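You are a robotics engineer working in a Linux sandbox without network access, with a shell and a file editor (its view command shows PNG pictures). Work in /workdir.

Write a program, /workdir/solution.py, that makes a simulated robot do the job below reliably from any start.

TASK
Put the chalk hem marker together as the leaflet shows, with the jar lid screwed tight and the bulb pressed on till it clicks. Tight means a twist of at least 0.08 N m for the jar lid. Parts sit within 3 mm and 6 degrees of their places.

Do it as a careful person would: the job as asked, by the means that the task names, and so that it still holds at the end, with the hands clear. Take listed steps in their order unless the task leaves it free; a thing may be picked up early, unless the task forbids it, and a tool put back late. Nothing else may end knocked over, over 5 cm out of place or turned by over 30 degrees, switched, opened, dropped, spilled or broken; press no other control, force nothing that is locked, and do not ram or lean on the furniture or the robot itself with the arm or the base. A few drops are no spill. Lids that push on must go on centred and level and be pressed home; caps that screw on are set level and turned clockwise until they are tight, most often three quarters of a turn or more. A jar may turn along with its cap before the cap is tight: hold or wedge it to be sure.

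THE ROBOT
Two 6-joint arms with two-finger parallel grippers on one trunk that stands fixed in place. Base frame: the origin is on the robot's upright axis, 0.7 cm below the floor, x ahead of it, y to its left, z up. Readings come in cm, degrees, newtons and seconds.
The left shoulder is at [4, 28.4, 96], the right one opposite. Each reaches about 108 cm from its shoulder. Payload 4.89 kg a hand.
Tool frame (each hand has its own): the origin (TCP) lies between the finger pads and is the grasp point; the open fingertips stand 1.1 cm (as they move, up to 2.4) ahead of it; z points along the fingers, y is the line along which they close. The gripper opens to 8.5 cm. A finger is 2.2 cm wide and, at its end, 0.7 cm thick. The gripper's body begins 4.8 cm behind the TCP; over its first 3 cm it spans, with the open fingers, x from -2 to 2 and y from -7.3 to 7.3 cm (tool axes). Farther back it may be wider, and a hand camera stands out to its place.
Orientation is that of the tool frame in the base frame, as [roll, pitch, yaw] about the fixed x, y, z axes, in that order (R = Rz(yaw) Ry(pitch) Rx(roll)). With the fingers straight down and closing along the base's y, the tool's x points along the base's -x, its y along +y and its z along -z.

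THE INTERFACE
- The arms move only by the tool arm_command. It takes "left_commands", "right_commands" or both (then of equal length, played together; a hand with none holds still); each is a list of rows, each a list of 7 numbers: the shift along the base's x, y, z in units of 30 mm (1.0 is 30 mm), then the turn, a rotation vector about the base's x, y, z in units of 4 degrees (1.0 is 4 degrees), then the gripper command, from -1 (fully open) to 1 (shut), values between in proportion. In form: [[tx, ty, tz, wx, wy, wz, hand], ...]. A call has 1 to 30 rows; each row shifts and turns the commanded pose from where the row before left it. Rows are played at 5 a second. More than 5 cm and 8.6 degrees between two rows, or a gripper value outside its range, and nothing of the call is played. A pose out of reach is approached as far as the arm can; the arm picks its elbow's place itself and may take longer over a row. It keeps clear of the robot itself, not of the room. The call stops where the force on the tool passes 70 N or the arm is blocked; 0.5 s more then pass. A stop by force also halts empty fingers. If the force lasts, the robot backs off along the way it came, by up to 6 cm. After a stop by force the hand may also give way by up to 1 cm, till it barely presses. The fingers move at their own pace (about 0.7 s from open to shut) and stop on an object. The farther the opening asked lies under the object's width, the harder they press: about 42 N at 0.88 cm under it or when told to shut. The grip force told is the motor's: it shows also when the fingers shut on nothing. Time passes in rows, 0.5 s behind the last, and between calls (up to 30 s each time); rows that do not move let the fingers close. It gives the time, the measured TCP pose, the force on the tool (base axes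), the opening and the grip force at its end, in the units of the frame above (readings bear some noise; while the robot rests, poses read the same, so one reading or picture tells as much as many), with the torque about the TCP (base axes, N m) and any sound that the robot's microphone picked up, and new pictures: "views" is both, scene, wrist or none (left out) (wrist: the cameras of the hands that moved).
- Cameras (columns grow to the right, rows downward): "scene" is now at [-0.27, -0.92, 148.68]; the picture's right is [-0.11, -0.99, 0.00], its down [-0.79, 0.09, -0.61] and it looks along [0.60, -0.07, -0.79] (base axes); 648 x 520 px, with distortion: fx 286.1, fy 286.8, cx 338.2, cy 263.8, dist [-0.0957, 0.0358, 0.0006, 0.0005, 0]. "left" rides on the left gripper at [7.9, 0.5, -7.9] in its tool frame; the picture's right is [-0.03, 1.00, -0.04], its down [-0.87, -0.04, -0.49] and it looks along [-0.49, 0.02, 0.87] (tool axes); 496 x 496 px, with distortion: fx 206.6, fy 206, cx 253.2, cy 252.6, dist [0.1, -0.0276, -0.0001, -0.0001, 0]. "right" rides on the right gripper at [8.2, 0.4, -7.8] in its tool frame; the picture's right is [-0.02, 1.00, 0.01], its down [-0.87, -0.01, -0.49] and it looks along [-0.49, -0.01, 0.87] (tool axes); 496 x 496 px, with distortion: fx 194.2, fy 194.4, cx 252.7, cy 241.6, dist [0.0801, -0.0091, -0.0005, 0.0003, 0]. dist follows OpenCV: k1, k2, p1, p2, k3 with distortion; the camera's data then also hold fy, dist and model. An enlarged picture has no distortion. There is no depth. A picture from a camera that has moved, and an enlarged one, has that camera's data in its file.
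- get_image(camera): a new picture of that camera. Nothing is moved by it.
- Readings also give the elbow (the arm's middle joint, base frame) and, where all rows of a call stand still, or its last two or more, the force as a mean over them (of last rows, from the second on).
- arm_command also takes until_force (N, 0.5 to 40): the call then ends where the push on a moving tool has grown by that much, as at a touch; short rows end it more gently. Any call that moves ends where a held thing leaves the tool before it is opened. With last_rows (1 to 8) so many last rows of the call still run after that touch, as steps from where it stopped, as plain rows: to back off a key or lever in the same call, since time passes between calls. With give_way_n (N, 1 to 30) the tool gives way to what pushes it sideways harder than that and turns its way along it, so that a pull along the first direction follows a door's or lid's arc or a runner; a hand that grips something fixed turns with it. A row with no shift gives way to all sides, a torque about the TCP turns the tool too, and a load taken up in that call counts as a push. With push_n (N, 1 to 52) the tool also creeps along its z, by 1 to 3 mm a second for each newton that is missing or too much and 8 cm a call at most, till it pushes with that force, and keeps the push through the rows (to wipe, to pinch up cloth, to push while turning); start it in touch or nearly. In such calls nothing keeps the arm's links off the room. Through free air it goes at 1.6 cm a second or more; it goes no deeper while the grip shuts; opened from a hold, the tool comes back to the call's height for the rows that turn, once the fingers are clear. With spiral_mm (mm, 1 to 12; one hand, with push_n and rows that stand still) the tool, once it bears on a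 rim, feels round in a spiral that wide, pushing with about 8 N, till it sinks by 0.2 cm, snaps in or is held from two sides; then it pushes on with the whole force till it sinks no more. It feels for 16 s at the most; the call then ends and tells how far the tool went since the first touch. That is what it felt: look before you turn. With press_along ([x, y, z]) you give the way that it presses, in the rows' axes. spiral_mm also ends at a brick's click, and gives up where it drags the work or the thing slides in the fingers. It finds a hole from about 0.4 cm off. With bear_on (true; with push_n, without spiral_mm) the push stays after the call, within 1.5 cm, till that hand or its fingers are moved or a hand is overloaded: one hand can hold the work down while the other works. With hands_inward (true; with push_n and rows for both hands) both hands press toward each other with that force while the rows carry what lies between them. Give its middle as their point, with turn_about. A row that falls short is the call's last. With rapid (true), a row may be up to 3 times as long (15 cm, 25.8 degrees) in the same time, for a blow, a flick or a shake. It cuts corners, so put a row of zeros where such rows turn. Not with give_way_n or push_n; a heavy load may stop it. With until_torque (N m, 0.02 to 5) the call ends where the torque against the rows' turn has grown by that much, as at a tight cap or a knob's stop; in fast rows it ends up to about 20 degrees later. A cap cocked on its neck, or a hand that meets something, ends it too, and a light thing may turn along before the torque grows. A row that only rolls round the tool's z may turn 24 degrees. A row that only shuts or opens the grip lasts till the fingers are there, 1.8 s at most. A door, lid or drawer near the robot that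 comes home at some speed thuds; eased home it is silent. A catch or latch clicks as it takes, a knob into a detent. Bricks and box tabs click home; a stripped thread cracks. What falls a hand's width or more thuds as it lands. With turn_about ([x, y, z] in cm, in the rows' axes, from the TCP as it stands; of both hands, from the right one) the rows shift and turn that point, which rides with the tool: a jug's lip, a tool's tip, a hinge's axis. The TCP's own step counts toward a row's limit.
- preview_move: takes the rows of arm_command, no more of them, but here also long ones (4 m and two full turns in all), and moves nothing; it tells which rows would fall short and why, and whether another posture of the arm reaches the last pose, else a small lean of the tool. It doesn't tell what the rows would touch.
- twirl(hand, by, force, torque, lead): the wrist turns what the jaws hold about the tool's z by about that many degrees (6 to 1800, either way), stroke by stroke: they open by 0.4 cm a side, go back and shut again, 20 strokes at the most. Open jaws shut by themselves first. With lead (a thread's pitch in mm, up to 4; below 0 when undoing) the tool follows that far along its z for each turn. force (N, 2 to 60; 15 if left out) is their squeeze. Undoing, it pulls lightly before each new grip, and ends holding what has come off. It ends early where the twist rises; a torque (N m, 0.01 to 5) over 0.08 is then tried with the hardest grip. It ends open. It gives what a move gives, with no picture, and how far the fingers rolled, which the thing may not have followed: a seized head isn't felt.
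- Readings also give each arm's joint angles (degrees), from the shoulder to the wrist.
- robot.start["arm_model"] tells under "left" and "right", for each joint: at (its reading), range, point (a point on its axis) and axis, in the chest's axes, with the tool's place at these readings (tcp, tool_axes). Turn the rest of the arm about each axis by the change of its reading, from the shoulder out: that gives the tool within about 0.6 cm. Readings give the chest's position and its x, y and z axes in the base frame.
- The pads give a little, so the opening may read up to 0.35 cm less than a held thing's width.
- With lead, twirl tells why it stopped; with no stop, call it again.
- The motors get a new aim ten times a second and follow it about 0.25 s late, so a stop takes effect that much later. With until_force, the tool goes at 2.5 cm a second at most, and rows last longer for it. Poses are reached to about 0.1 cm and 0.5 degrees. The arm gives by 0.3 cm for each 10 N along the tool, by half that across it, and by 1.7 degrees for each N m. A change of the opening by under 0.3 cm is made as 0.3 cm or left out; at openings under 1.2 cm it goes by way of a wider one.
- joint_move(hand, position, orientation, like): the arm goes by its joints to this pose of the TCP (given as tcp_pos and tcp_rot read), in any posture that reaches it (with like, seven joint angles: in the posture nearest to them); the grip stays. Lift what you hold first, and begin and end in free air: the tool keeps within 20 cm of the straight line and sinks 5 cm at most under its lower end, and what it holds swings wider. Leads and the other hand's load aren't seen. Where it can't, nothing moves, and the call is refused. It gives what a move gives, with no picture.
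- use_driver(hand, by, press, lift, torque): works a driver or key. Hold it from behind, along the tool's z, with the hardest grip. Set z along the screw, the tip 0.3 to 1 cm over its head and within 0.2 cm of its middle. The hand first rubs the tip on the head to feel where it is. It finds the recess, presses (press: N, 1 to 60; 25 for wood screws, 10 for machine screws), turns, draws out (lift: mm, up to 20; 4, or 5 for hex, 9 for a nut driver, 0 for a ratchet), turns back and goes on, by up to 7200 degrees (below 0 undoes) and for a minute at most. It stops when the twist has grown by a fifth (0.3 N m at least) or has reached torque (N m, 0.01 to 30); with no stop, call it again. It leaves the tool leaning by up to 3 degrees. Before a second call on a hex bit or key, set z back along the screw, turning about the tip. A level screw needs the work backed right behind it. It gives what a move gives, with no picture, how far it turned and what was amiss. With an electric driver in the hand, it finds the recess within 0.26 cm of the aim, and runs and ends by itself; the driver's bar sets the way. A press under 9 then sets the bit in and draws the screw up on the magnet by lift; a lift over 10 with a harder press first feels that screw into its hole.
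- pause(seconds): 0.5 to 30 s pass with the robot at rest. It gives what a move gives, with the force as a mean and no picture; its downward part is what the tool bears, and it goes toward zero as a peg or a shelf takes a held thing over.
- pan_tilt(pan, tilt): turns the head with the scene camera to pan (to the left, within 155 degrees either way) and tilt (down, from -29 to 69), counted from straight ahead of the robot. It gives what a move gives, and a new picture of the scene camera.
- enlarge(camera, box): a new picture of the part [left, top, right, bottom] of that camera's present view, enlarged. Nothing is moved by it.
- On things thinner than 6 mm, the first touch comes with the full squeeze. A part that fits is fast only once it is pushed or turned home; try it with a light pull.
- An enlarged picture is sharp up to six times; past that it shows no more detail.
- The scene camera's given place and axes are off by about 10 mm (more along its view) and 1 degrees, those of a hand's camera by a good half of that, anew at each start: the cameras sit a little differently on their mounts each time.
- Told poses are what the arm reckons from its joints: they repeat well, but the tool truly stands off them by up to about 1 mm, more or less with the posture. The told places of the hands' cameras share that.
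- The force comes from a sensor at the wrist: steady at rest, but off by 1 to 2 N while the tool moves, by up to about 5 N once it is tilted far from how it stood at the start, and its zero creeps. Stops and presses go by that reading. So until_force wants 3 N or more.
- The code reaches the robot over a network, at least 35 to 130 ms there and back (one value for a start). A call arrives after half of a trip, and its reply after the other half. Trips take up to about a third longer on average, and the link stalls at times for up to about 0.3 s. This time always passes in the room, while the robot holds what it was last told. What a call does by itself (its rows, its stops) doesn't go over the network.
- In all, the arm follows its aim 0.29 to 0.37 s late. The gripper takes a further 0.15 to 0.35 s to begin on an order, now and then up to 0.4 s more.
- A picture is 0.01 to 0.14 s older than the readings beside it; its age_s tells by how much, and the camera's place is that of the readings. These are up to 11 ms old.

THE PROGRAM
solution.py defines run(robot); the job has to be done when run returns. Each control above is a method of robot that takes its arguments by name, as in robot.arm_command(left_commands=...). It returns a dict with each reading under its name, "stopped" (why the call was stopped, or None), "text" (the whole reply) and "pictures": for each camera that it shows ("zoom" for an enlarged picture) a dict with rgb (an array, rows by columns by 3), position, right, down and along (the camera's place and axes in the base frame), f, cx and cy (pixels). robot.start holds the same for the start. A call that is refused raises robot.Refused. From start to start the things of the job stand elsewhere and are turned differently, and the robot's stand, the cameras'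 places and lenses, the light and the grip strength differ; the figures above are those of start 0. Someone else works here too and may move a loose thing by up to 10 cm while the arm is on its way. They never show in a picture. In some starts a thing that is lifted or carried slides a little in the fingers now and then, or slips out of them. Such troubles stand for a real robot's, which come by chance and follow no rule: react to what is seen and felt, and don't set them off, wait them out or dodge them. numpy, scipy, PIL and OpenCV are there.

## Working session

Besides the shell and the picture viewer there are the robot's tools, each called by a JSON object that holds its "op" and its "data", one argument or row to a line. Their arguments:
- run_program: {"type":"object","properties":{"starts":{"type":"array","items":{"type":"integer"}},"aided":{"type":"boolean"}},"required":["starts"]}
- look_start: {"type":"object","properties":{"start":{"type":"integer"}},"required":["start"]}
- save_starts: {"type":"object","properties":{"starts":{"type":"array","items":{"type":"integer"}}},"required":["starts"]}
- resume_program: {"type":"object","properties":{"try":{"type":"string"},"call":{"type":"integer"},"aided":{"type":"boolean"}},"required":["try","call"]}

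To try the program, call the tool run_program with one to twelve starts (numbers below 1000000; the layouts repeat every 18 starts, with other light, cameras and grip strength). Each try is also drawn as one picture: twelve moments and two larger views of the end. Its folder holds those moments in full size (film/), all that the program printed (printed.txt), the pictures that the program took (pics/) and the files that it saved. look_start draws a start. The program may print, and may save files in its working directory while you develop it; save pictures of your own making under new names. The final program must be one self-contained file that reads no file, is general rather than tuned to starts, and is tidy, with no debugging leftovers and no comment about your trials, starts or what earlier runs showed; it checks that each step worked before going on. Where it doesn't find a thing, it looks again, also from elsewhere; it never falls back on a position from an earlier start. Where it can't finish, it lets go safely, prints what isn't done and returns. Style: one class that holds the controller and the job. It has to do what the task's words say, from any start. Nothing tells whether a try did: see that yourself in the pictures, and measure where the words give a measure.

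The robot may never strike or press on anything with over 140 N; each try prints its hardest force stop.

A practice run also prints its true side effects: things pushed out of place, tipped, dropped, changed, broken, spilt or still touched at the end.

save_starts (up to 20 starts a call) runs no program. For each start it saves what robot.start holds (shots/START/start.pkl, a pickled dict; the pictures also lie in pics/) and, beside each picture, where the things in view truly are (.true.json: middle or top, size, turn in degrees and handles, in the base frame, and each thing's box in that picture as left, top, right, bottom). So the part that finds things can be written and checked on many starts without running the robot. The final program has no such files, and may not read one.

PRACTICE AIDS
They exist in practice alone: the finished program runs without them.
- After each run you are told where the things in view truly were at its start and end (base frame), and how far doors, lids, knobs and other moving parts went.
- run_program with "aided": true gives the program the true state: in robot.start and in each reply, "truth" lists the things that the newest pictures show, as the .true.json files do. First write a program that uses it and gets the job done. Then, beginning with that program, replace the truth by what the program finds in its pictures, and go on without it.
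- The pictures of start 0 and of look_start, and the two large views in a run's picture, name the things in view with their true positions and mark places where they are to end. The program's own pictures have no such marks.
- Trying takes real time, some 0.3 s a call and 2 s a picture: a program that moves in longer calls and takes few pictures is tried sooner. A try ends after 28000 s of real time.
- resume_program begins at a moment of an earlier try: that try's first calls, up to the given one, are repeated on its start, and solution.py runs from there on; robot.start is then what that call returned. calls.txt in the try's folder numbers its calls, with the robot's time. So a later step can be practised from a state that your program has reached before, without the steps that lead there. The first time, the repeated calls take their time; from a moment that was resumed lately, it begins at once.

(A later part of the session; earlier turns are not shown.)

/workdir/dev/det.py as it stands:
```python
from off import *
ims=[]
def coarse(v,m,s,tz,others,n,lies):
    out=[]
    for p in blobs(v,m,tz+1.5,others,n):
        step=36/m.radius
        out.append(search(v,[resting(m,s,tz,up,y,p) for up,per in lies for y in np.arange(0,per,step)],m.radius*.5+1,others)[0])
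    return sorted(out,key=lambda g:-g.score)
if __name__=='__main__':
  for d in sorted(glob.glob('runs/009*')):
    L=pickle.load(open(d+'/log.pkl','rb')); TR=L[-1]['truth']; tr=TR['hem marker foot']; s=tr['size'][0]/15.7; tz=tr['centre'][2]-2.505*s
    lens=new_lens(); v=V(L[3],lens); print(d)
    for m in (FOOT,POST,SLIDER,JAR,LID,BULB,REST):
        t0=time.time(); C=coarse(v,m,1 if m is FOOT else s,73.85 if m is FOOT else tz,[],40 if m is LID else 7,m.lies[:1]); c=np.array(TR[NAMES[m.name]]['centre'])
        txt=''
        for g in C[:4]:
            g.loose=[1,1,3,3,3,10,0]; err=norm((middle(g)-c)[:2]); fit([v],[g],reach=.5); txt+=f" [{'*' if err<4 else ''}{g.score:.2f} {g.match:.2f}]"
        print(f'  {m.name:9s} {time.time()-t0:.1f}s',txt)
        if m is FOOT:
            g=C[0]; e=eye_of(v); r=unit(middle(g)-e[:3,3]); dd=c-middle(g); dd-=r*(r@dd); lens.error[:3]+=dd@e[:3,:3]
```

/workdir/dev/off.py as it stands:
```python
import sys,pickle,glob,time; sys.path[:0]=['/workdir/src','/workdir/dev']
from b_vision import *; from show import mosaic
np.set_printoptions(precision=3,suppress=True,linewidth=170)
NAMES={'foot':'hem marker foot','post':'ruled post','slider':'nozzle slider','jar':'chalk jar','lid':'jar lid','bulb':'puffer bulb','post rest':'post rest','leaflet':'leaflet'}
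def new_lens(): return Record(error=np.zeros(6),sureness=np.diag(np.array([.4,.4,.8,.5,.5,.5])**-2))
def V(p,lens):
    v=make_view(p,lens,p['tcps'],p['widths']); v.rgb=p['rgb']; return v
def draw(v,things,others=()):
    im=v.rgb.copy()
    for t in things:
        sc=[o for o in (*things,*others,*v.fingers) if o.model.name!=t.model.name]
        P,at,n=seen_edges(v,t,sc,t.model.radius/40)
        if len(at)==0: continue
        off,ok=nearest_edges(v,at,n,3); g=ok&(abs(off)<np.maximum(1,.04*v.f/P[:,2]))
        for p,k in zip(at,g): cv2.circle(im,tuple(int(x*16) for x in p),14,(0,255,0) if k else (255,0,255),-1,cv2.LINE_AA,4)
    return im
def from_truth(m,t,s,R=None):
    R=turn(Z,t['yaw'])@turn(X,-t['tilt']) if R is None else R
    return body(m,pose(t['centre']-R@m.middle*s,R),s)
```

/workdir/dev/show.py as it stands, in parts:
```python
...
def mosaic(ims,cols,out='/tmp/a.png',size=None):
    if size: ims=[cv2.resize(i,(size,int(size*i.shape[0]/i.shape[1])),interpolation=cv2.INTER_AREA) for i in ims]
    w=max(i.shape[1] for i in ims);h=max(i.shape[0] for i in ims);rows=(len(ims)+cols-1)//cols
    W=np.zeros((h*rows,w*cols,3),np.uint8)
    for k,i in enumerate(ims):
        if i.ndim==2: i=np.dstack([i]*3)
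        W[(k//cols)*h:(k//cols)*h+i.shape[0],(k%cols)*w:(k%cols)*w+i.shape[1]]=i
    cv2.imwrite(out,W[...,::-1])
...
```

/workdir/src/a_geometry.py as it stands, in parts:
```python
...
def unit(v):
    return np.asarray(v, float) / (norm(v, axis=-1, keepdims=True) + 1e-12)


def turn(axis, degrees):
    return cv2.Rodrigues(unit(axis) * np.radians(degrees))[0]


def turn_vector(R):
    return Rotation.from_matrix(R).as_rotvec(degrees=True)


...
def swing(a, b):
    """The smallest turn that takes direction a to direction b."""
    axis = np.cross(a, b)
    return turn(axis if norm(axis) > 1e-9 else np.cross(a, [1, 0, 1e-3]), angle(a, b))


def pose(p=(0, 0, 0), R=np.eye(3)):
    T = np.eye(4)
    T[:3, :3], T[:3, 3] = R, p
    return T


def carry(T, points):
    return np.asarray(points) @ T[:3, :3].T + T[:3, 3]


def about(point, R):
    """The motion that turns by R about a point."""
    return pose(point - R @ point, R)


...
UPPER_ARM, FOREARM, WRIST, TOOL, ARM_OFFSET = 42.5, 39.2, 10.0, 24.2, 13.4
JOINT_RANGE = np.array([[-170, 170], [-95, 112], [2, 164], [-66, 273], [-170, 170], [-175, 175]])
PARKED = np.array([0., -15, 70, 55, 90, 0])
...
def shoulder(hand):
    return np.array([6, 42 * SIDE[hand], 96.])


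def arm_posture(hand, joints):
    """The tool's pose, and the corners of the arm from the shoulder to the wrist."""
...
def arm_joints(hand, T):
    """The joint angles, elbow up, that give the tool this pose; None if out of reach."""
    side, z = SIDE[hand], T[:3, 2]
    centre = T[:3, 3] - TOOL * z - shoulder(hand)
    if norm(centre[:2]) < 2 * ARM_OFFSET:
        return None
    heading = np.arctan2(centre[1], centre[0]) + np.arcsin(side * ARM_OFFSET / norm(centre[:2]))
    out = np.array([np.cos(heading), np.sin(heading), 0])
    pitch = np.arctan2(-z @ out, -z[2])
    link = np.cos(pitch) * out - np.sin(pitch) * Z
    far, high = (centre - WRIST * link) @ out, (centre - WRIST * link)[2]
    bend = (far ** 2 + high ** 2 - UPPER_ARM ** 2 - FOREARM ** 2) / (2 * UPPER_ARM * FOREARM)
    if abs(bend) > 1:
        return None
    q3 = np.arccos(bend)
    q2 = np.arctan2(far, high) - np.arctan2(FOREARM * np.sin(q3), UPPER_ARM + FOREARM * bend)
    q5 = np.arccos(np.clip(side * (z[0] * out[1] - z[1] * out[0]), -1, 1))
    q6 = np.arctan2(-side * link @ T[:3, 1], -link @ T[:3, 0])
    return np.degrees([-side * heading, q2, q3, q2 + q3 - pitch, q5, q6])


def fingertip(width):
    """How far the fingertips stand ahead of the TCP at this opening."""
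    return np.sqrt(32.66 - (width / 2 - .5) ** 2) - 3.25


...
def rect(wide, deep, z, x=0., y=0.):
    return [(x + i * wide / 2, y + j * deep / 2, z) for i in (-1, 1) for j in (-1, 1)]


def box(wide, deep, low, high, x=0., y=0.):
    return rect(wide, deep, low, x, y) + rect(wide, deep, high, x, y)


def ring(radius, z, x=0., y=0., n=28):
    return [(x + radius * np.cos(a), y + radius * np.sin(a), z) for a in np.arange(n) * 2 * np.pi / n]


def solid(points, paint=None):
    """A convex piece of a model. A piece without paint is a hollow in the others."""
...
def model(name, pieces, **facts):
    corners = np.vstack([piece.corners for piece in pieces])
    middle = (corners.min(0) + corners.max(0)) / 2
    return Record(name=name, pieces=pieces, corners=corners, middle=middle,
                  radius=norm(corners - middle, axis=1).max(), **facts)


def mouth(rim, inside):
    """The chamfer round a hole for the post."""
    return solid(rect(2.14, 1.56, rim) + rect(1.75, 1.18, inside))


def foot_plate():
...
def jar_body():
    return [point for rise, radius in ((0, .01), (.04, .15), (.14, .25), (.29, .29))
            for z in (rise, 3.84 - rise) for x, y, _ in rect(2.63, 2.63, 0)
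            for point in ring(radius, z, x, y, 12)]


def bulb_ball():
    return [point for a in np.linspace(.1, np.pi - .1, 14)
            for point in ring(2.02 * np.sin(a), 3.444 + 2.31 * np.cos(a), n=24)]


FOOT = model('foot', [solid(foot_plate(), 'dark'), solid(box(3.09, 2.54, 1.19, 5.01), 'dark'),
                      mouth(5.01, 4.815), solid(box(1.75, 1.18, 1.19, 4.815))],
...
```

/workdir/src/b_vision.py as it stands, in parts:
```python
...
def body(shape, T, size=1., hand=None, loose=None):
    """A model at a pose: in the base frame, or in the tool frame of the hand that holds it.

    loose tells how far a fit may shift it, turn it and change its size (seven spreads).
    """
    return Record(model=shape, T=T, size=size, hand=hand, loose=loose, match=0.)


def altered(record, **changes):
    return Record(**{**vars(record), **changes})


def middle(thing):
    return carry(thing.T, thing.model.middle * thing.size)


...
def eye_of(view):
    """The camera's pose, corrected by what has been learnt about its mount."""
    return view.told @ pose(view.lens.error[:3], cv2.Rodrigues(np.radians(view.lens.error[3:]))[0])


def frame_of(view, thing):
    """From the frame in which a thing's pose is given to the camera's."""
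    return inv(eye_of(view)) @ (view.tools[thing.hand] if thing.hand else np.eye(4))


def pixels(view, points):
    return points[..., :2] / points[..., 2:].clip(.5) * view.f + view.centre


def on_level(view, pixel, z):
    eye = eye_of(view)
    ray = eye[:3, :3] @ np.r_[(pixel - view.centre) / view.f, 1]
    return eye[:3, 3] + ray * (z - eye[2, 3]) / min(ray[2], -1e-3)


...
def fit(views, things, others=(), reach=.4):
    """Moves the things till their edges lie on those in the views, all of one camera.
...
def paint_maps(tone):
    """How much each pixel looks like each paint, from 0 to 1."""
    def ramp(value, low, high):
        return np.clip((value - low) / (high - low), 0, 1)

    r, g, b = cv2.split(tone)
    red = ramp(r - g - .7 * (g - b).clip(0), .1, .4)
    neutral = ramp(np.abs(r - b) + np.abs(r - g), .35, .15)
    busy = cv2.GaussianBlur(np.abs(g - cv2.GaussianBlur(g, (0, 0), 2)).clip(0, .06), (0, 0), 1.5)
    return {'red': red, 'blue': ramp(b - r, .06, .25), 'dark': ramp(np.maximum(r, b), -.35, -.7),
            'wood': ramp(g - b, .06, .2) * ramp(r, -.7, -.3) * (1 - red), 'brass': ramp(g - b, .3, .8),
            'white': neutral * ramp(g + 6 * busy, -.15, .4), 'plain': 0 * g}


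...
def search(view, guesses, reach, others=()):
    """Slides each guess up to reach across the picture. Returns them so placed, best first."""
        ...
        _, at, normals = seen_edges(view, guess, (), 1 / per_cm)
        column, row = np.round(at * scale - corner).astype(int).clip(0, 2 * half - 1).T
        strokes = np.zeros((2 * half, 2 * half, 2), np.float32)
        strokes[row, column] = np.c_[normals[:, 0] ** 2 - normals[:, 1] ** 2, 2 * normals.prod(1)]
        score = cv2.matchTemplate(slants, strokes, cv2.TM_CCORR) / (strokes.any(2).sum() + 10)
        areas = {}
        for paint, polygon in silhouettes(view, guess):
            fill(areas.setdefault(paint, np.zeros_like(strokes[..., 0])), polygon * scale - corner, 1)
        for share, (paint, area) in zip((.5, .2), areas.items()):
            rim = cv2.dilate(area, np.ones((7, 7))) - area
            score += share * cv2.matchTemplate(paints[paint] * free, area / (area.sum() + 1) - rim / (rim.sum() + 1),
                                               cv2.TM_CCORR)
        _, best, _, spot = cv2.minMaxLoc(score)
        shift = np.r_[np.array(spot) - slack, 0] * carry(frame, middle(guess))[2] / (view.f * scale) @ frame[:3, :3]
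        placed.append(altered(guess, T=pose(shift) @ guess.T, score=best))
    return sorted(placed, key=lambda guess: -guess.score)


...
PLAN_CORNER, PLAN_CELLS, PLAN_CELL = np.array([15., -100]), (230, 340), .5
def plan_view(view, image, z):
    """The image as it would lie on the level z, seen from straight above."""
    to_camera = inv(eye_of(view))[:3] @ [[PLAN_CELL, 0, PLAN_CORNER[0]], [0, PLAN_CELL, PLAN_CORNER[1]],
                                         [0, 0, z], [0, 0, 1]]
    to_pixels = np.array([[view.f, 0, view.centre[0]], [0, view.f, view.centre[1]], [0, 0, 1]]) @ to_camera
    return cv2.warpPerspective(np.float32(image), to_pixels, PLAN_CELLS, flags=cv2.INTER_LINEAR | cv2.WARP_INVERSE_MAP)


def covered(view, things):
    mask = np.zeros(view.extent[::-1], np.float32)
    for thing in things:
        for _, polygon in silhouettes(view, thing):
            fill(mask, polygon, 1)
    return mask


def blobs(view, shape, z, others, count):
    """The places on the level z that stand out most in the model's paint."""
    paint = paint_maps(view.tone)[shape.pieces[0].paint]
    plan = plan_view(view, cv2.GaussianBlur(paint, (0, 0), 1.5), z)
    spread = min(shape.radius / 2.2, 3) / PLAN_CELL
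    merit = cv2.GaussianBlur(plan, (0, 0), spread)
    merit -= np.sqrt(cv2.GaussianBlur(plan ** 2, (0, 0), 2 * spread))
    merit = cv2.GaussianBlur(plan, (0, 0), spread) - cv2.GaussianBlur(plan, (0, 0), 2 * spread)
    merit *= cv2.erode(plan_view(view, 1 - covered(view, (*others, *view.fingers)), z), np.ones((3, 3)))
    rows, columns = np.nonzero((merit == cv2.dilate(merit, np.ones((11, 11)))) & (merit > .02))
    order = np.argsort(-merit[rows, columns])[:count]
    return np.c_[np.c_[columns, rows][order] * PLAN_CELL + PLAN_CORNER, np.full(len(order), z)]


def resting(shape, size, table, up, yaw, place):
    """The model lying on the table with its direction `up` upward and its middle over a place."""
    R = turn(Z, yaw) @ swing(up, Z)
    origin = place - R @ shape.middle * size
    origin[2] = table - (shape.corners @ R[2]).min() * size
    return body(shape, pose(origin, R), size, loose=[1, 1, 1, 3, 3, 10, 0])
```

View /tmp/a.png

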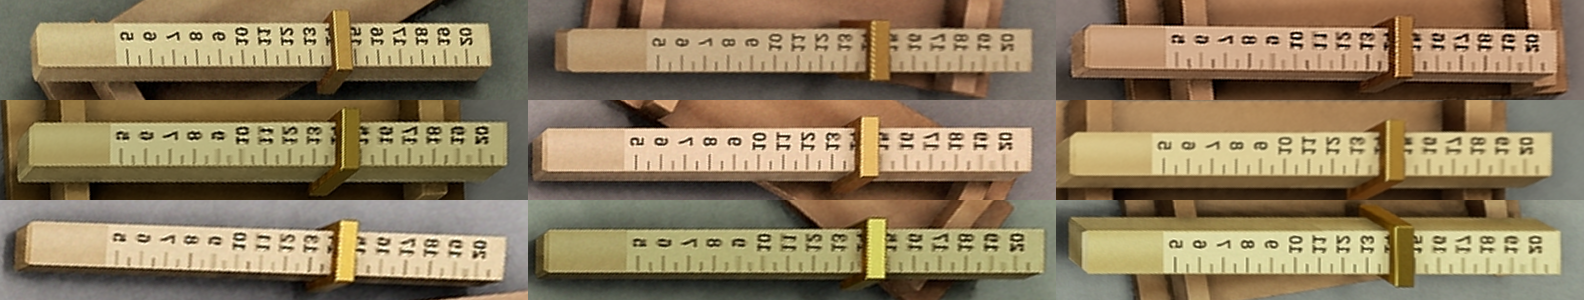

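```bash
cd /workdir && cat > dev/leaf.py <<'EOF'
from det import *
ims=[]
for d in sorted(glob.glob('runs/009*'))[:9]:
    L=pickle.load(open(d+'/log.pkl','rb')); TR=L[-1]['truth']; t=TR['leaflet']; tr=TR['hem marker foot']; s=tr['size'][0]/15.7; tz=tr['centre'][2]-2.505*s
    lens=new_lens(); v=V(L[3],lens); g=coarse(v,FOOT,s,tz,[],1,FOOT.lies)[0]; c=np.array(tr['centre'])
    g=search(v,[from_truth(FOOT,tr,s)],4)[0]; lens.error[:3]=(c-middle(g))@v.told[:3,:3]
    p=L[2]; v=V(p,lens); R=turn(Z,t['yaw']); c=np.array(t['centre'])
    if R[:,1]@c<0: R=R@turn(Z,180)
    W=t['size'][0]; up=unit(R[:,1]*.458+Z*.633)
    print(d[-3:],t,'foot in leaflet frame',((np.array(tr['centre'])-c)@R).round(0),'yaw',np.degrees(np.arctan2(R[1,1],R[0,1])).round(),'others',[tuple(((np.array(TR[n]['centre'])-c)@R)[:2].round().astype(int).tolist()) for n in list(NAMES.values())[1:6]])
    b,a=np.meshgrid(np.arange(.5,-.5,-1/300),np.arange(-.6,1.4,1/300),indexing='ij'); P=c+W*(a[...,None]*R[:,0]+b[...,None]*up)
    Q=carry(inv(eye_of(v)),P); uv=cv2.projectPoints(Q.reshape(-1,3),np.zeros(3),np.zeros(3),np.array([[p['f'],0,p['cx']-.5],[0,p['fy'],p['cy']-.5],[0,0,1]]),np.array(p['dist'],float))[0].reshape(*a.shape,2)
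    ims.append(cv2.remap(p['rgb'],np.float32(uv),None,cv2.INTER_CUBIC))
mosaic(ims,3)
EOF
python dev/leaf.py | cut -c1-400
```

```text
108 {'name': 'leaflet', 'centre': [94.5, 15.1, 88.6], 'size': [44.1, 20.2, 27.9], 'yaw': -49.0, 'tilt': 0, 'foot_top_z': [74.7, 102.6]} foot in leaflet frame [  5. -26. -12.] yaw 41.0 others [(-32, -41), (8, -42), (-5, -42), (-16, -43), (24, -35)]
109 {'name': 'leaflet', 'centre': [78.1, 38.1, 87.5], 'size': [43.2, 19.8, 27.3], 'yaw': -43.0, 'tilt': 0, 'foot_top_z': [73.8, 101.1]} foot in leaflet frame [ -4. -29. -11.] yaw 47.0 others [(-24, -30), (12, -26), (12, -37), (25, -28), (-11, -45)]
111 {'name': 'leaflet', 'centre': [96.1, -32.0, 86.3], 'size': [41.3, 18.9, 26.1], 'yaw': -85.0, 'tilt': 0, 'foot_top_z': [73.2, 99.3]} foot in leaflet frame [-19. -27. -11.] yaw 5.0 others [(-30, -31), (10, -40), (4, -20), (-21, -43), (-6, -31)]
112 {'name': 'leaflet', 'centre': [85.0, -44.5, 87.0], 'size': [43.7, 20.0, 27.6], 'yaw': -90.0, 'tilt': 0, 'foot_top_z': [73.2, 100.8]} foot in leaflet frame [ -9. -22. -11.] yaw 0.0 others [(-24, -22), (25, -42), (1, -36), (22, -25), (16, -25)]
113 {'name': 'leaflet', 'centre': [89.6, -39.4, 87.3], 'size': [40.3, 18.5, 25.5], 'yaw': -79.0, 'tilt': 0, 'foot_top_z': [74.5, 100.0]} foot in leaflet frame [-10. -24. -10.] yaw 11.0 others [(-25, -32), (9, -41), (23, -37), (-7, -38), (20, -46)]
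115 {'name': 'leaflet', 'centre': [94.1, -38.0, 88.4], 'size': [45.4, 20.8, 28.6], 'yaw': -95.0, 'tilt': 0, 'foot_top_z': [74.1, 102.8]} foot in leaflet frame [  7. -25. -12.] yaw -5.0 others [(-17, -30), (-3, -35), (-4, -27), (34, -41), (25, -30)]
117 {'name': 'leaflet', 'centre': [93.0, 23.1, 86.2], 'size': [39.5, 18.1, 24.9], 'yaw': -66.0, 'tilt': 0, 'foot_top_z': [73.7, 98.6]} foot in leaflet frame [  9. -31. -10.] yaw 24.0 others [(-4, -41), (32, -7), (23, -42), (11, -18), (34, -23)]
119 {'name': 'leaflet', 'centre': [89.0, 29.6, 87.5], 'size': [40.2, 18.4, 25.4], 'yaw': -37.0, 'tilt': 0, 'foot_top_z': [74.7, 100.2]} foot in leaflet frame [ -4. -29. -10.] yaw 53.0 others [(-29, -36), (15, -45), (0, -40), (23, -30), (20, -37)]
121 {'name': 'leaflet', 'centre': [77.4, 5.2, 87.4], 'size': [41.0, 18.8, 25.9], 'yaw': -86.0, 'tilt': 0, 'foot_top_z': [74.5, 100.4]} foot in leaflet frame [-13. -43. -10.] yaw 4.0 others [(-32, -23), (-6, -21), (16, -34), (18, -40), (11, -44)]
```

View /tmp/a.png

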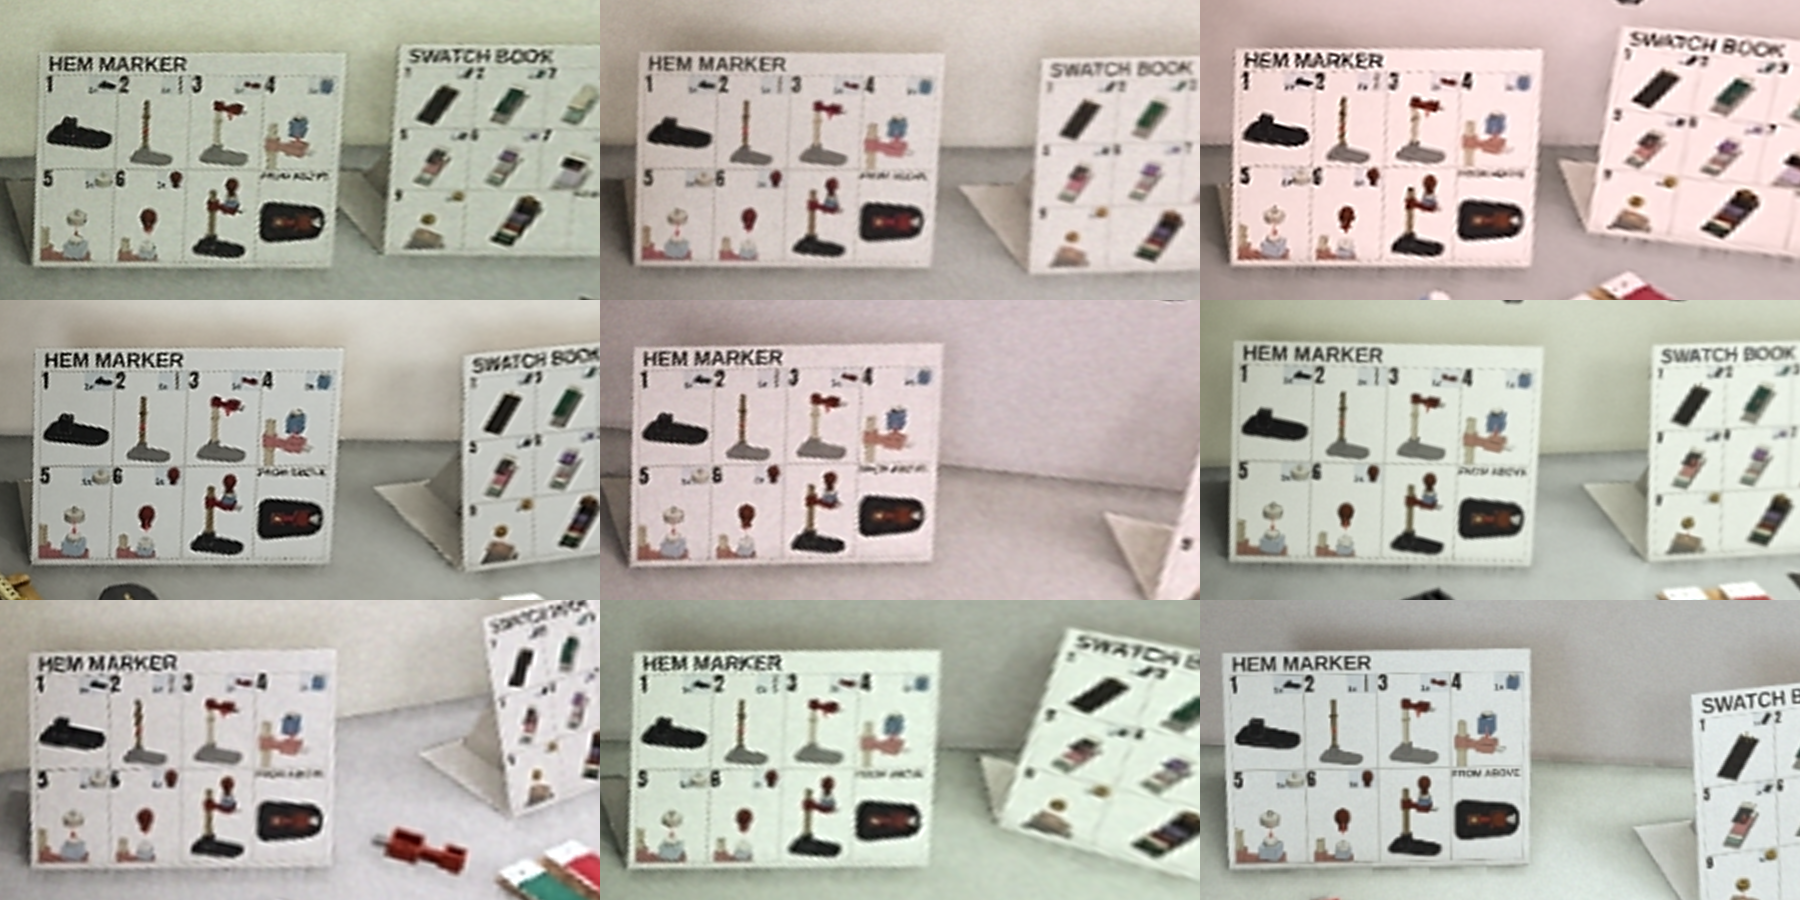

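```bash
cd /workdir && python - <<'EOF'
s=open('src/a_geometry.py').read()
s=s[:s.index("FOOT = model(")]+'''def grip(point, across, width, depth, cost=0.):
    """A way to hold a part: the fingertips pass the point by depth and close along across."""
    return Record(point=np.array(point, float), across=across, width=width, depth=depth, cost=cost)


# A part's origin is at its bottom, on the axis along which it goes into its seat.
# lies: the directions that can point up on the table, and the yaw after which that looks the same.
# spins: in how many turns about its axis it is the same. least: the merit at which it counts as seen.
FOOT = model('foot', [
    solid(foot_plate(), 'dark'), solid(box(3.09, 2.54, 1.19, 5.01), 'dark'),
    mouth(5.01, 4.815), solid(box(1.75, 1.18, 1.19, 4.815))],
    lies=[(Z, 360)], spins=1, least=1.3)
POST = model('post', [
    solid(box(1.525, .955, 0, 19.1) + box(1.725, 1.155, .18, 18.92), 'ruled'),
    solid(box(2.47, 1.88, 12.25, 12.85), 'brass')],
    lies=[(Y, 360), (X, 360)], spins=2, least=1.3,
    grips=[grip((0, 0, 9), X, 1.725, .65), grip((0, 0, 9), X, 1.725, .1, 1), grip((0, 0, 9), Y, 1.155, .4),
           grip((0, 0, 9), X, 1.725, -.3, 2), grip((0, 0, 16), X, 1.725, .1, 3)])
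SLIDER = model('slider', [
    solid(box(2.72, 2.14, 0, 2.69), 'red'), mouth(2.69, 2.495), mouth(0, .195),
    solid(box(1.75, 1.18, .195, 2.495)), solid(box(2.595, 1.13, .05, 1.69, 2.658), 'red'),
    solid(box(3.96, 3.96, 0, 2.11, 5.935), 'red'), solid(box(3.28, 3.28, .58, 1.92, 5.935)),
    solid(rect(3.67, 3.67, 2.11, 5.935) + rect(3.28, 3.28, 1.92, 5.935)),
    solid(box(0, 1., .2, 1.06, 7.915) + box(0, 2.5, .45, .69, 10.04), 'white')],
    lies=[(Z, 360), ((.08, 1, 0), 360), ((.08, -1, 0), 360), (X, 360), ((-.09, 0, -1), 360)], spins=1, least=1.3,
    grips=[grip((0, 0, 1.5), Y, 2.14, 1.), grip((5.935, 0, 1.3), Y, 3.96, .9, 4)])
JAR = model('jar', [
    solid(jar_body(), 'blue'), solid(ring(1.116, 3.84) + ring(1.116, 4.81), 'white')],
    lies=[(Z, 90), (X, 360), (-Z, 90)], spins=4, least=1.4,
    grips=[grip((0, 0, 2.8), Y, 3.21, .8), grip((0, 0, 2.1), Y, 3.21, .6, 1)])
LID = model('lid', [
    solid(ring(1.65, 0) + ring(1.65, 1.21) + ring(1.61, 1.29), 'white'),
    solid(ring(.38, 1.29) + ring(.38, 2.18) + ring(.28, 2.39), 'white')],
    lies=[(Z, 1), (X, 360), ((.64, 0, -.77), 360)], spins=24, least=1.3,
    grips=[grip((0, 0, .75), Y, 3.3, .5), grip((0, 0, .75), Y, 3.3, -.1, 2)])
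BULB = model('bulb', [
    solid(bulb_ball(), 'red'), solid(ring(1.15, 0) + ring(1.15, 1.8), 'red')],
    lies=[((.97, 0, .247), 360), (Z, 1)], spins=24, least=1.6,
    grips=[grip((0, 0, 3.444), Y, 4.02, 1.35)])
REST = model('post rest', [
    solid(box(18, 6, 0, .4), 'wood'), solid(box(1, 6, .4, 1.6, -6.95), 'wood'),
    solid(box(1, 6, .4, 1.6, 8), 'wood')],
    lies=[(Z, 360), (-Z, 180)], spins=1, least=1.)

# The leaflet is a board that leans back; its y runs up the page and its prop fills the room behind.
LEAFLET = model('leaflet', [solid(box(43, 31, -12, 0, 0, 14.5), 'white')])
LEAFLET_ROW = model('row of leaflets', [solid(box(70, 31, -12, 1, 57, 14.5), 'white')])
LEAFLET_SLOPE = 65
LEAFLET_INK = [(-16.5, 18), (-13.5, 17.8), (12, 6.5), (14.5, 8), (14.5, 4.8), (3, 2.8), (6, 2.5), (5.8, 10.5),
               (5, 22), (-15, 27.8), (-6, 27.8)]
LEAFLET_BLANK = [(-15, 22), (-15, 12), (-10, 19), (-1, 20), (-1, 6.5), (-10, 6.5), (9, 20), (8, 27.8),
                 (15, 27.8), (15, 1.2), (-19, 8), (19, 19)]

# place: where the part's origin ends in its seat's frame. entry: how far above that the two first meet.
STEPS = [Record(part=POST, seat=FOOT, place=np.array([0, 0, 1.19]), entry=3.82, lean=70),
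         Record(part=SLIDER, seat=POST, place=np.array([0, 0, 12.87]), entry=6.23, lean=35),
         Record(part=JAR, seat=SLIDER, place=np.array([5.935, 0, .58]), entry=1.53, lean=20),
         Record(part=LID, seat=JAR, place=np.array([0, 0, 3.87]), entry=.94, lean=20),
         Record(part=BULB, seat=LID, place=np.array([0, 0, 1.33]), entry=1.06, lean=65)]
'''
s=s.replace("JOINT_RANGE = np.array([[-170, 170], [-95, 112], [2, 164], [-66, 273], [-170, 170], [-175, 175]])","JOINT_RANGE = np.array([[-110, 75], [-70, 110], [4, 158], [-62, 268], [12, 168], [-174, 174]])")
s=s.replace("""    return np.degrees([-side * heading, q2, q3, q2 + q3 - pitch, q5, q6])
""","""    joints = np.degrees([-side * heading, q2, q3, q2 + q3 - pitch, q5, q6])
    return joints if leeway(joints) > 0 else None


def leeway(joints):
    return min((joints - JOINT_RANGE[:, 0]).min(), (JOINT_RANGE[:, 1] - joints).min())
""")
open('src/a_geometry.py','w').write(s)

s=open('src/b_vision.py').read()
s=s.replace("""    return {'red': red, 'blue': ramp(b - r, .06, .25), 'dark': ramp(np.maximum(r, b), -.35, -.7),
            'wood': ramp(g - b, .06, .2) * ramp(r, -.7, -.3) * (1 - red), 'brass': ramp(g - b, .3, .8),
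""","""    wood = ramp(g - b, .06, .18) * ramp(r, -.7, -.3) * (1 - red)
    return {'red': red, 'blue': ramp(b - r, .06, .25), 'dark': ramp(np.maximum(r, b), -.35, -.7), 'wood': wood,
            'ruled': wood * ramp(r - g, .3, .15) * ramp(g - b, .7, .4), 'brass': ramp(g - b, .25, .6),
""")
s=s.replace("""        for share, (paint, area) in zip((.5, .2), areas.items()):
""","""        for share, (paint, area) in zip((.5, .6 if 'brass' in areas else .2), areas.items()):
""")
s=s.replace("""    merit = cv2.GaussianBlur(plan, (0, 0), spread)
    merit -= np.sqrt(cv2.GaussianBlur(plan ** 2, (0, 0), 2 * spread))
""","")
s=s.replace("spread = min(shape.radius / 2.2, 3) / PLAN_CELL","spread = np.median(np.ptp(shape.corners, axis=0)) ** .7 / 2.2 / PLAN_CELL")
s=s.replace("np.ones((11, 11))","np.ones((13, 13))")
s=s[:s.index("def resting(")]+'''def resting(shape, size, level, up, yaw, place):
    """The model lying on a level, with its direction `up` upward and its middle over a place."""
    R = turn(Z, yaw) @ swing(up, Z)
    origin = place - R @ shape.middle * size
    origin[2] = level - (shape.corners @ R[2]).min() * size
    return body(shape, pose(origin, R), size, loose=[1, 1, 1, 4, 4, 10, 0])


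def all_yaws(shape, size, level, lie, place):
    return [resting(shape, size, level, lie[0], yaw, place) for yaw in np.arange(0, lie[1], 36 / shape.radius)]


def lowered(view, thing, z):
    """The thing moved along the line of sight till its middle is on the level z."""
    spot = on_level(view, pixels(view, carry(frame_of(view, thing), middle(thing))), z)
    return altered(thing, T=pose(spot - middle(thing)) @ thing.T)


def best_fit(view, guesses, reach, others=(), tries=3):
    """The guess that the view bears out best, fitted to it, with its merit."""
    held = [other for other in others if other.hand]
    fitted = []
    for guess in search(view, guesses, reach, held)[:tries]:
        fit([view], [guess], others)
        fitted.append(altered(guess, merit=guess.match + search(view, [guess], 0, held)[0].score))
    return max(fitted, key=lambda thing: thing.merit)


def variations(thing, axis, angles, shifts=((0, 0, 0),)):
    return [altered(thing, T=pose(shift) @ about(middle(thing), turn(axis, a)) @ thing.T)
            for shift in shifts for a in sorted(angles, key=abs)]


def find_leaflet(view, table, near):
    """The leaflet, by its pattern of ink and blank paper, with that pattern's contrast as its merit."""
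    ink = cv2.GaussianBlur(np.clip(-view.tone[..., 1], 0, .8) / .8, (0, 0), view.f / 130)
    marks = np.c_[LEAFLET_INK + LEAFLET_BLANK, np.zeros(len(LEAFLET_INK + LEAFLET_BLANK))]
    weights = np.r_[np.full(len(LEAFLET_INK), 1 / len(LEAFLET_INK)),
                    np.full(len(LEAFLET_BLANK), -2 / len(LEAFLET_BLANK))]
    places = np.mgrid[-20:60, -60:60, 0:1].reshape(3, -1).T + np.r_[near[:2], table]
    found = []
    for yaw, size in itertools.product(range(-165, -10, 3), (.93, .97, 1.01, 1.05, 1.09)):
        R = turn(Z, yaw) @ turn(X, LEAFLET_SLOPE)
        at = pixels(view, carry(inv(eye_of(view)), places)[:, None] + size * marks @ R.T @ eye_of(view)[:3, :3])
        merit = cv2.remap(ink, np.float32(at), None, cv2.INTER_LINEAR) @ weights
        found.append(altered(body(LEAFLET, pose(places[merit.argmax()], R), size), merit=merit.max()))
    return max(found, key=lambda leaflet: leaflet.merit)


def free_room(view, table, known):
    """For each cell of the plan, how far it is to anything but bare table and the known things."""
    tone = cv2.GaussianBlur(view.tone, (0, 0), 1.2)
    rough = norm(tone - cv2.GaussianBlur(tone, (0, 0), 3), axis=2) > .15
    bare = ~rough & (np.ptp(tone, axis=2) < .22) & (tone[..., 1] > -.75)
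    halo = np.ones((int(view.f / 40),) * 2)
    plan = plan_view(view, np.maximum(bare, cv2.dilate(covered(view, known), halo)), table)
    return cv2.distanceTransform(cv2.medianBlur(np.uint8(plan > .5), 3), cv2.DIST_L2, 5) * PLAN_CELL


def plan_values(plan, points):
    column, row = np.round((points[:, :2] - PLAN_CORNER) / PLAN_CELL).astype(int).clip(0, np.array(PLAN_CELLS) - 1).T
    return plan[row, column]


# ---------------------------------------------------------------- room for the arms

def hand_balls(width):
    """Balls (x, y, z, radius) that stand for the gripper and its camera, in the tool frame."""
    tip, y = fingertip(width), width / 2
    half = np.array([(x, y + out, tip - back, 0) for x in (-1.1, 0, 1.1) for out in (0, .7) for back in (0, 1, 2.2, 3.7)]
                    + [(0, y + .85, tip - 1.2, .5), (0, y + 1.1, tip - 2.6, .75), (0, y + 1.7, tip - 4.6, 1.3),
                       (.7, y + 1.9, tip - 6.5, 1.4), (-.7, y + 1.9, tip - 6.5, 1.4), (0, 5, -7.2, 2.2), (0, 1.5, -7, 2.3)])
    return np.vstack([half, half * (1, -1, 1, 1), (8.6, 0, -9, 3.2), (5, 0, -11.5, 2.5),
                      (0, 0, -11, 4.3), (0, 0, -15, 4.6), (0, 0, -19.5, 5), (0, 0, -28, 5.5)])


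def moved_balls(T, balls):
    return np.c_[carry(T, balls[:, :3]), balls[:, 3]]


def arm_balls(hand, joints):
    corners = arm_posture(hand, joints)[1]
    return np.vstack([np.c_[np.linspace(a, b, count), np.full(count, radius)] for a, b, count, radius
                      in zip(corners, corners[1:], (6, 2, 7, 3, 2), (7, 7, 5.5, 5.5, 5.5))])


def part_balls(thing):
    """Balls strung along a part's length that enclose it, in the frame that it is given in."""
    extent = np.ptp(thing.model.corners, axis=0)
    half = np.eye(3)[extent.argmax()] * (extent.max() - np.median(extent)) / 2
    centres = np.linspace(thing.model.middle - half, thing.model.middle + half, 9)
    return np.c_[carry(thing.T, centres * thing.size), np.full(9, .65 * np.median(extent))]


def gap(balls, things):
    """The least distance between the balls and the things, up to 5 cm."""
    least = 5.
    for thing in things:
        near = balls[norm(balls[:, :3] - middle(thing), axis=1) < thing.model.radius + balls[:, 3] + least]
        local = (near[:, :3] - thing.T[:3, 3]) @ thing.T[:3, :3]
        for piece in thing.model.pieces:
            if piece.paint and len(near):
                outside = (local @ piece.planes[:, :3].T + piece.planes[:, 3] * thing.size).max(1)
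                least = min(least, (outside - near[:, 3]).min())
    return least


def grasps(shape, size):
    """The ways in which the tool can hold a part, each with the tool's pose in the part's frame."""
    for way, side, lean in itertools.product(shape.grips, (1, -1), range(0, 360, 15)):
        y, z, width = side * way.across, turn(way.across, lean) @ -Z, way.width * size
        tcp = way.point * size + z * (way.depth - fingertip(width))
        yield Record(T=pose(tcp, np.c_[np.cross(y, z), y, z]), width=width, cost=way.cost)


def spun(thing_pose, shape):
    """The poses in which a part is the same as in this one."""
    return [thing_pose @ pose(R=turn(Z, 360 * k / shape.spins)) for k in range(shape.spins)]


def straight(A, B, step):
    """Poses that lead evenly from A to B."""
    shift, twist = B[:3, 3] - A[:3, 3], turn_vector(B[:3, :3] @ A[:3, :3].T)
    count = int(max(norm(shift) / step, norm(twist) / min(6, 5 * step))) + 1
    return [pose(A[:3, 3] + shift * k / count, turn(twist, norm(twist) * k / count) @ A[:3, :3])
            for k in range(1, count + 1)]


def route(hand, stations):
    """Poses through the stations: straight lines, turning as the joints would. None if out of reach."""
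    path = []
    for A, B in zip(stations, stations[1:]):
        a, b = arm_joints(hand, A), arm_joints(hand, B)
        if a is None or b is None:
            return None
        d = b - a
        turning = np.abs([d[0], d[1] + d[2] - d[3], d[4], d[5]]).sum()
        count = int(np.ceil(max(norm(B[:3, 3] - A[:3, 3]) / 2.8, turning / 5.2) - 1e-6))
        for share in (1 - np.cos(np.linspace(0, np.pi, count + 1)[1:])) / 2:
            path.append(pose(A[:3, 3] + (B - A)[:3, 3] * share, arm_posture(hand, a + d * share)[0][:3, :3]))
    path = path or stations[-1:]
    joints = [arm_joints(hand, T) for T in stations[:1] + path]
    if any(q is None for q in joints) or np.abs(np.diff(joints, axis=0)).max() > 60:
        return None
    return path


def within_reach(hand, T):
    """The pose, drawn toward the shoulder as far as the arm needs."""
    for _ in range(40):
        joints = arm_joints(hand, T)
        if joints is not None and joints[2] > 10:
            break
        T = pose(unit((shoulder(hand) - T[:3, 3]) * (1, 1, 0))) @ T
    return T
'''
open('src/b_vision.py','w').write(s)
EOF
cat > dev/det.py <<'EOF'
from off import *
ims=[]
def coarse(v,m,s,tz,others,n):
    return sorted([search(v,all_yaws(m,s,tz,m.lies[0],p),m.radius*.5+1)[0] for p in blobs(v,m,tz+1.5,others,n)],key=lambda g:-g.score)
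if __name__=='__main__':
  for d in sorted(glob.glob('runs/009*')):
    L=pickle.load(open(d+'/log.pkl','rb')); TR=L[-1]['truth']; tr=TR['hem marker foot']; s=tr['size'][0]/15.7; tz=tr['centre'][2]-2.505*s
    lens=new_lens(); v=V(L[3],lens); c=np.array(tr['centre']); g=search(v,[from_truth(FOOT,tr,s)],4)[0]; lens.error[:3]=(c-middle(g))@v.told[:3,:3]
    p=dict(L[2]); K=np.array([[p['f'],0,p['cx']],[0,p['f'],p['cy']],[0,0,1]]); p['rgb']=cv2.undistort(p['rgb'],K,np.array(p['dist'],float)); w=V(p,lens)
    t0=time.time(); lf=find_leaflet(w,tz,c); t=TR['leaflet']; print(d[-3:],f'leaflet {lf.merit:.2f} {time.time()-t0:.1f}s',lf.size*42,t['size'][0],np.degrees(np.arctan2(lf.T[1,0],lf.T[0,0])).round(),t['yaw'],((lf.T[:3,3]-t['centre'])@turn(Z,t['yaw']))[:2]+[0,t['size'][1]/2])
    known=[];txt=''
    for m in (FOOT,POST,SLIDER,JAR,LID,BULB,REST):
        c=np.array(TR[NAMES[m.name]]['centre']); z=V(next(p for p in L if p['tag']==NAMES[m.name if m is not REST else 'post']),lens)
        F=[best_fit(z,[altered(g,loose=[1,1,.5,4,4,10,.05*(m is REST)]) for g in all_yaws(m,s,tz+(m is POST),lie,c)],2,known,2) for lie in m.lies]; known.append(max(F,key=lambda f:f.merit))
        txt+=f' {m.name} '+'/'.join(f'{f.merit:.2f}' for f in F)
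        if m is POST: txt+=' {'+' '.join(f"{'*' if norm((middle(g)-c)[:2])<3 else ''}{g.score:.2f}" for g in coarse(v,m,s,tz,[lf],6)[:4])+'}'
    print(txt); im=draw(w,known+[lf]); fr=free_room(w,tz,known); ims.append(np.hstack([im[:400,100:560],cv2.resize(np.dstack([np.uint8(np.clip(fr*20+60*(fr>0),0,255)).T[::-1,::-1]]*3)[:,50:290],(417,400))]))
  mosaic(ims,3,size=640)
  print(arm_posture('left',PARKED))
EOF
python dev/det.py
```

```text
108 leaflet 0.68 1.9s 44.1 44.1 -51.0 -49.0 [-0.149  1.087]
 foot 1.88 post 1.90/1.65 {*0.78 0.78 0.71 0.70} slider 2.02/1.07/1.21/0.40/1.60 jar 1.86/1.31/1.58 lid 1.66/1.27/2.01 bulb 1.74/1.37 post rest 1.46/1.42
109 leaflet 0.68 1.6s 42.42 43.2 -45.0 -43.0 [0.557 1.532]
 foot 1.94 post 1.98/1.43 {1.15 *0.83 0.73 0.71} slider 1.84/1.21/1.04/0.87/1.87 jar 1.83/1.54/1.57 lid 1.37/1.15/1.50 bulb 2.02/1.79 post rest 1.26/1.37
111 leaflet 0.64 1.7s 42.42 41.3 -87.0 -85.0 [-0.152  0.83 ]
 foot 2.05 post 1.95/1.55 {1.01 *0.97 0.77 0.75} slider 2.03/1.33/1.24/0.33/1.56 jar 2.03/1.21/1.51 lid 1.80/1.29/1.90 bulb 2.21/1.54 post rest 1.30/1.40
112 leaflet 0.71 1.7s 44.1 43.7 -90.0 -90.0 [0.3 1.6]
 foot 2.04 post 2.06/1.39 {*0.89 0.81 0.79 0.70} slider 1.89/0.93/1.11/0.67/1.75 jar 1.94/1.71/1.64 lid 1.46/1.25/1.42 bulb 2.10/1.14 post rest 1.22/1.49
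113 leaflet 0.67 1.7s 42.42 40.3 -78.0 -79.0 [0.614 0.879]
 foot 2.16 post 1.95/1.35 {*1.12 0.73 0.69 0.66} slider 2.05/1.57/1.28/0.47/1.54 jar 1.92/1.25/1.56 lid 1.75/1.16/1.71 bulb 2.27/1.43 post rest 1.33/1.22
115 leaflet 0.70 1.7s 45.78 45.4 -99.0 -95.0 [0.043 1.871]
 foot 2.09 post 2.17/1.50 {*1.17 1.16 *1.09 0.90} slider 1.96/0.95/0.99/0.61/1.49 jar 2.04/1.41/1.67 lid 1.67/1.33/1.42 bulb 2.05/1.41 post rest 1.09/1.50
117 leaflet 0.65 1.6s 40.74 39.5 -66.0 -66.0 [0.289 0.602]
 foot 2.01 post 1.81/1.67 {*1.11 0.66 0.64 0.59} slider 1.96/1.48/1.31/0.48/1.54 jar 1.91/1.56/1.49 lid 1.63/1.32/1.42 bulb 2.21/1.14 post rest 1.52/1.60
119 leaflet 0.61 1.7s 40.74 40.2 -39.0 -37.0 [-0.581  0.999]
 foot 2.22 post 2.17/1.73 {1.25 *1.10 0.73 0.65} slider 2.07/1.21/1.13/0.59/1.57 jar 2.05/1.26/1.68 lid 1.81/1.36/1.55 bulb 2.06/1.49 post rest 1.28/1.25
121 leaflet 0.72 1.7s 40.74 41.0 -87.0 -86.0 [-0.28   1.099]
 foot 1.91 post 2.21/1.40 {*1.20 0.92 0.65 0.41} slider 1.95/1.03/0.94/0.77/1.67 jar 1.85/1.34/1.50 lid 1.51/1.13/1.46 bulb 2.09/1.50 post rest 0.94/1.11
(array([[ -1.   ,   0.   ,  -0.   ,  37.111],
       [  0.   ,   1.   ,  -0.   ,  28.6  ],
       [  0.   ,  -0.   ,  -1.   , 135.336],
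       [  0.   ,   0.   ,   0.   ,   1.   ]]), array([[  6.   ,  28.6  ,  96.   ],
       [ -5.   ,  28.6  , 137.052],
       [ -5.   ,  42.   , 137.052],
       [ 27.111,  42.   , 159.536],
       [ 27.111,  28.6  , 159.536],
       [ 37.111,  28.6  , 159.536]]))
```

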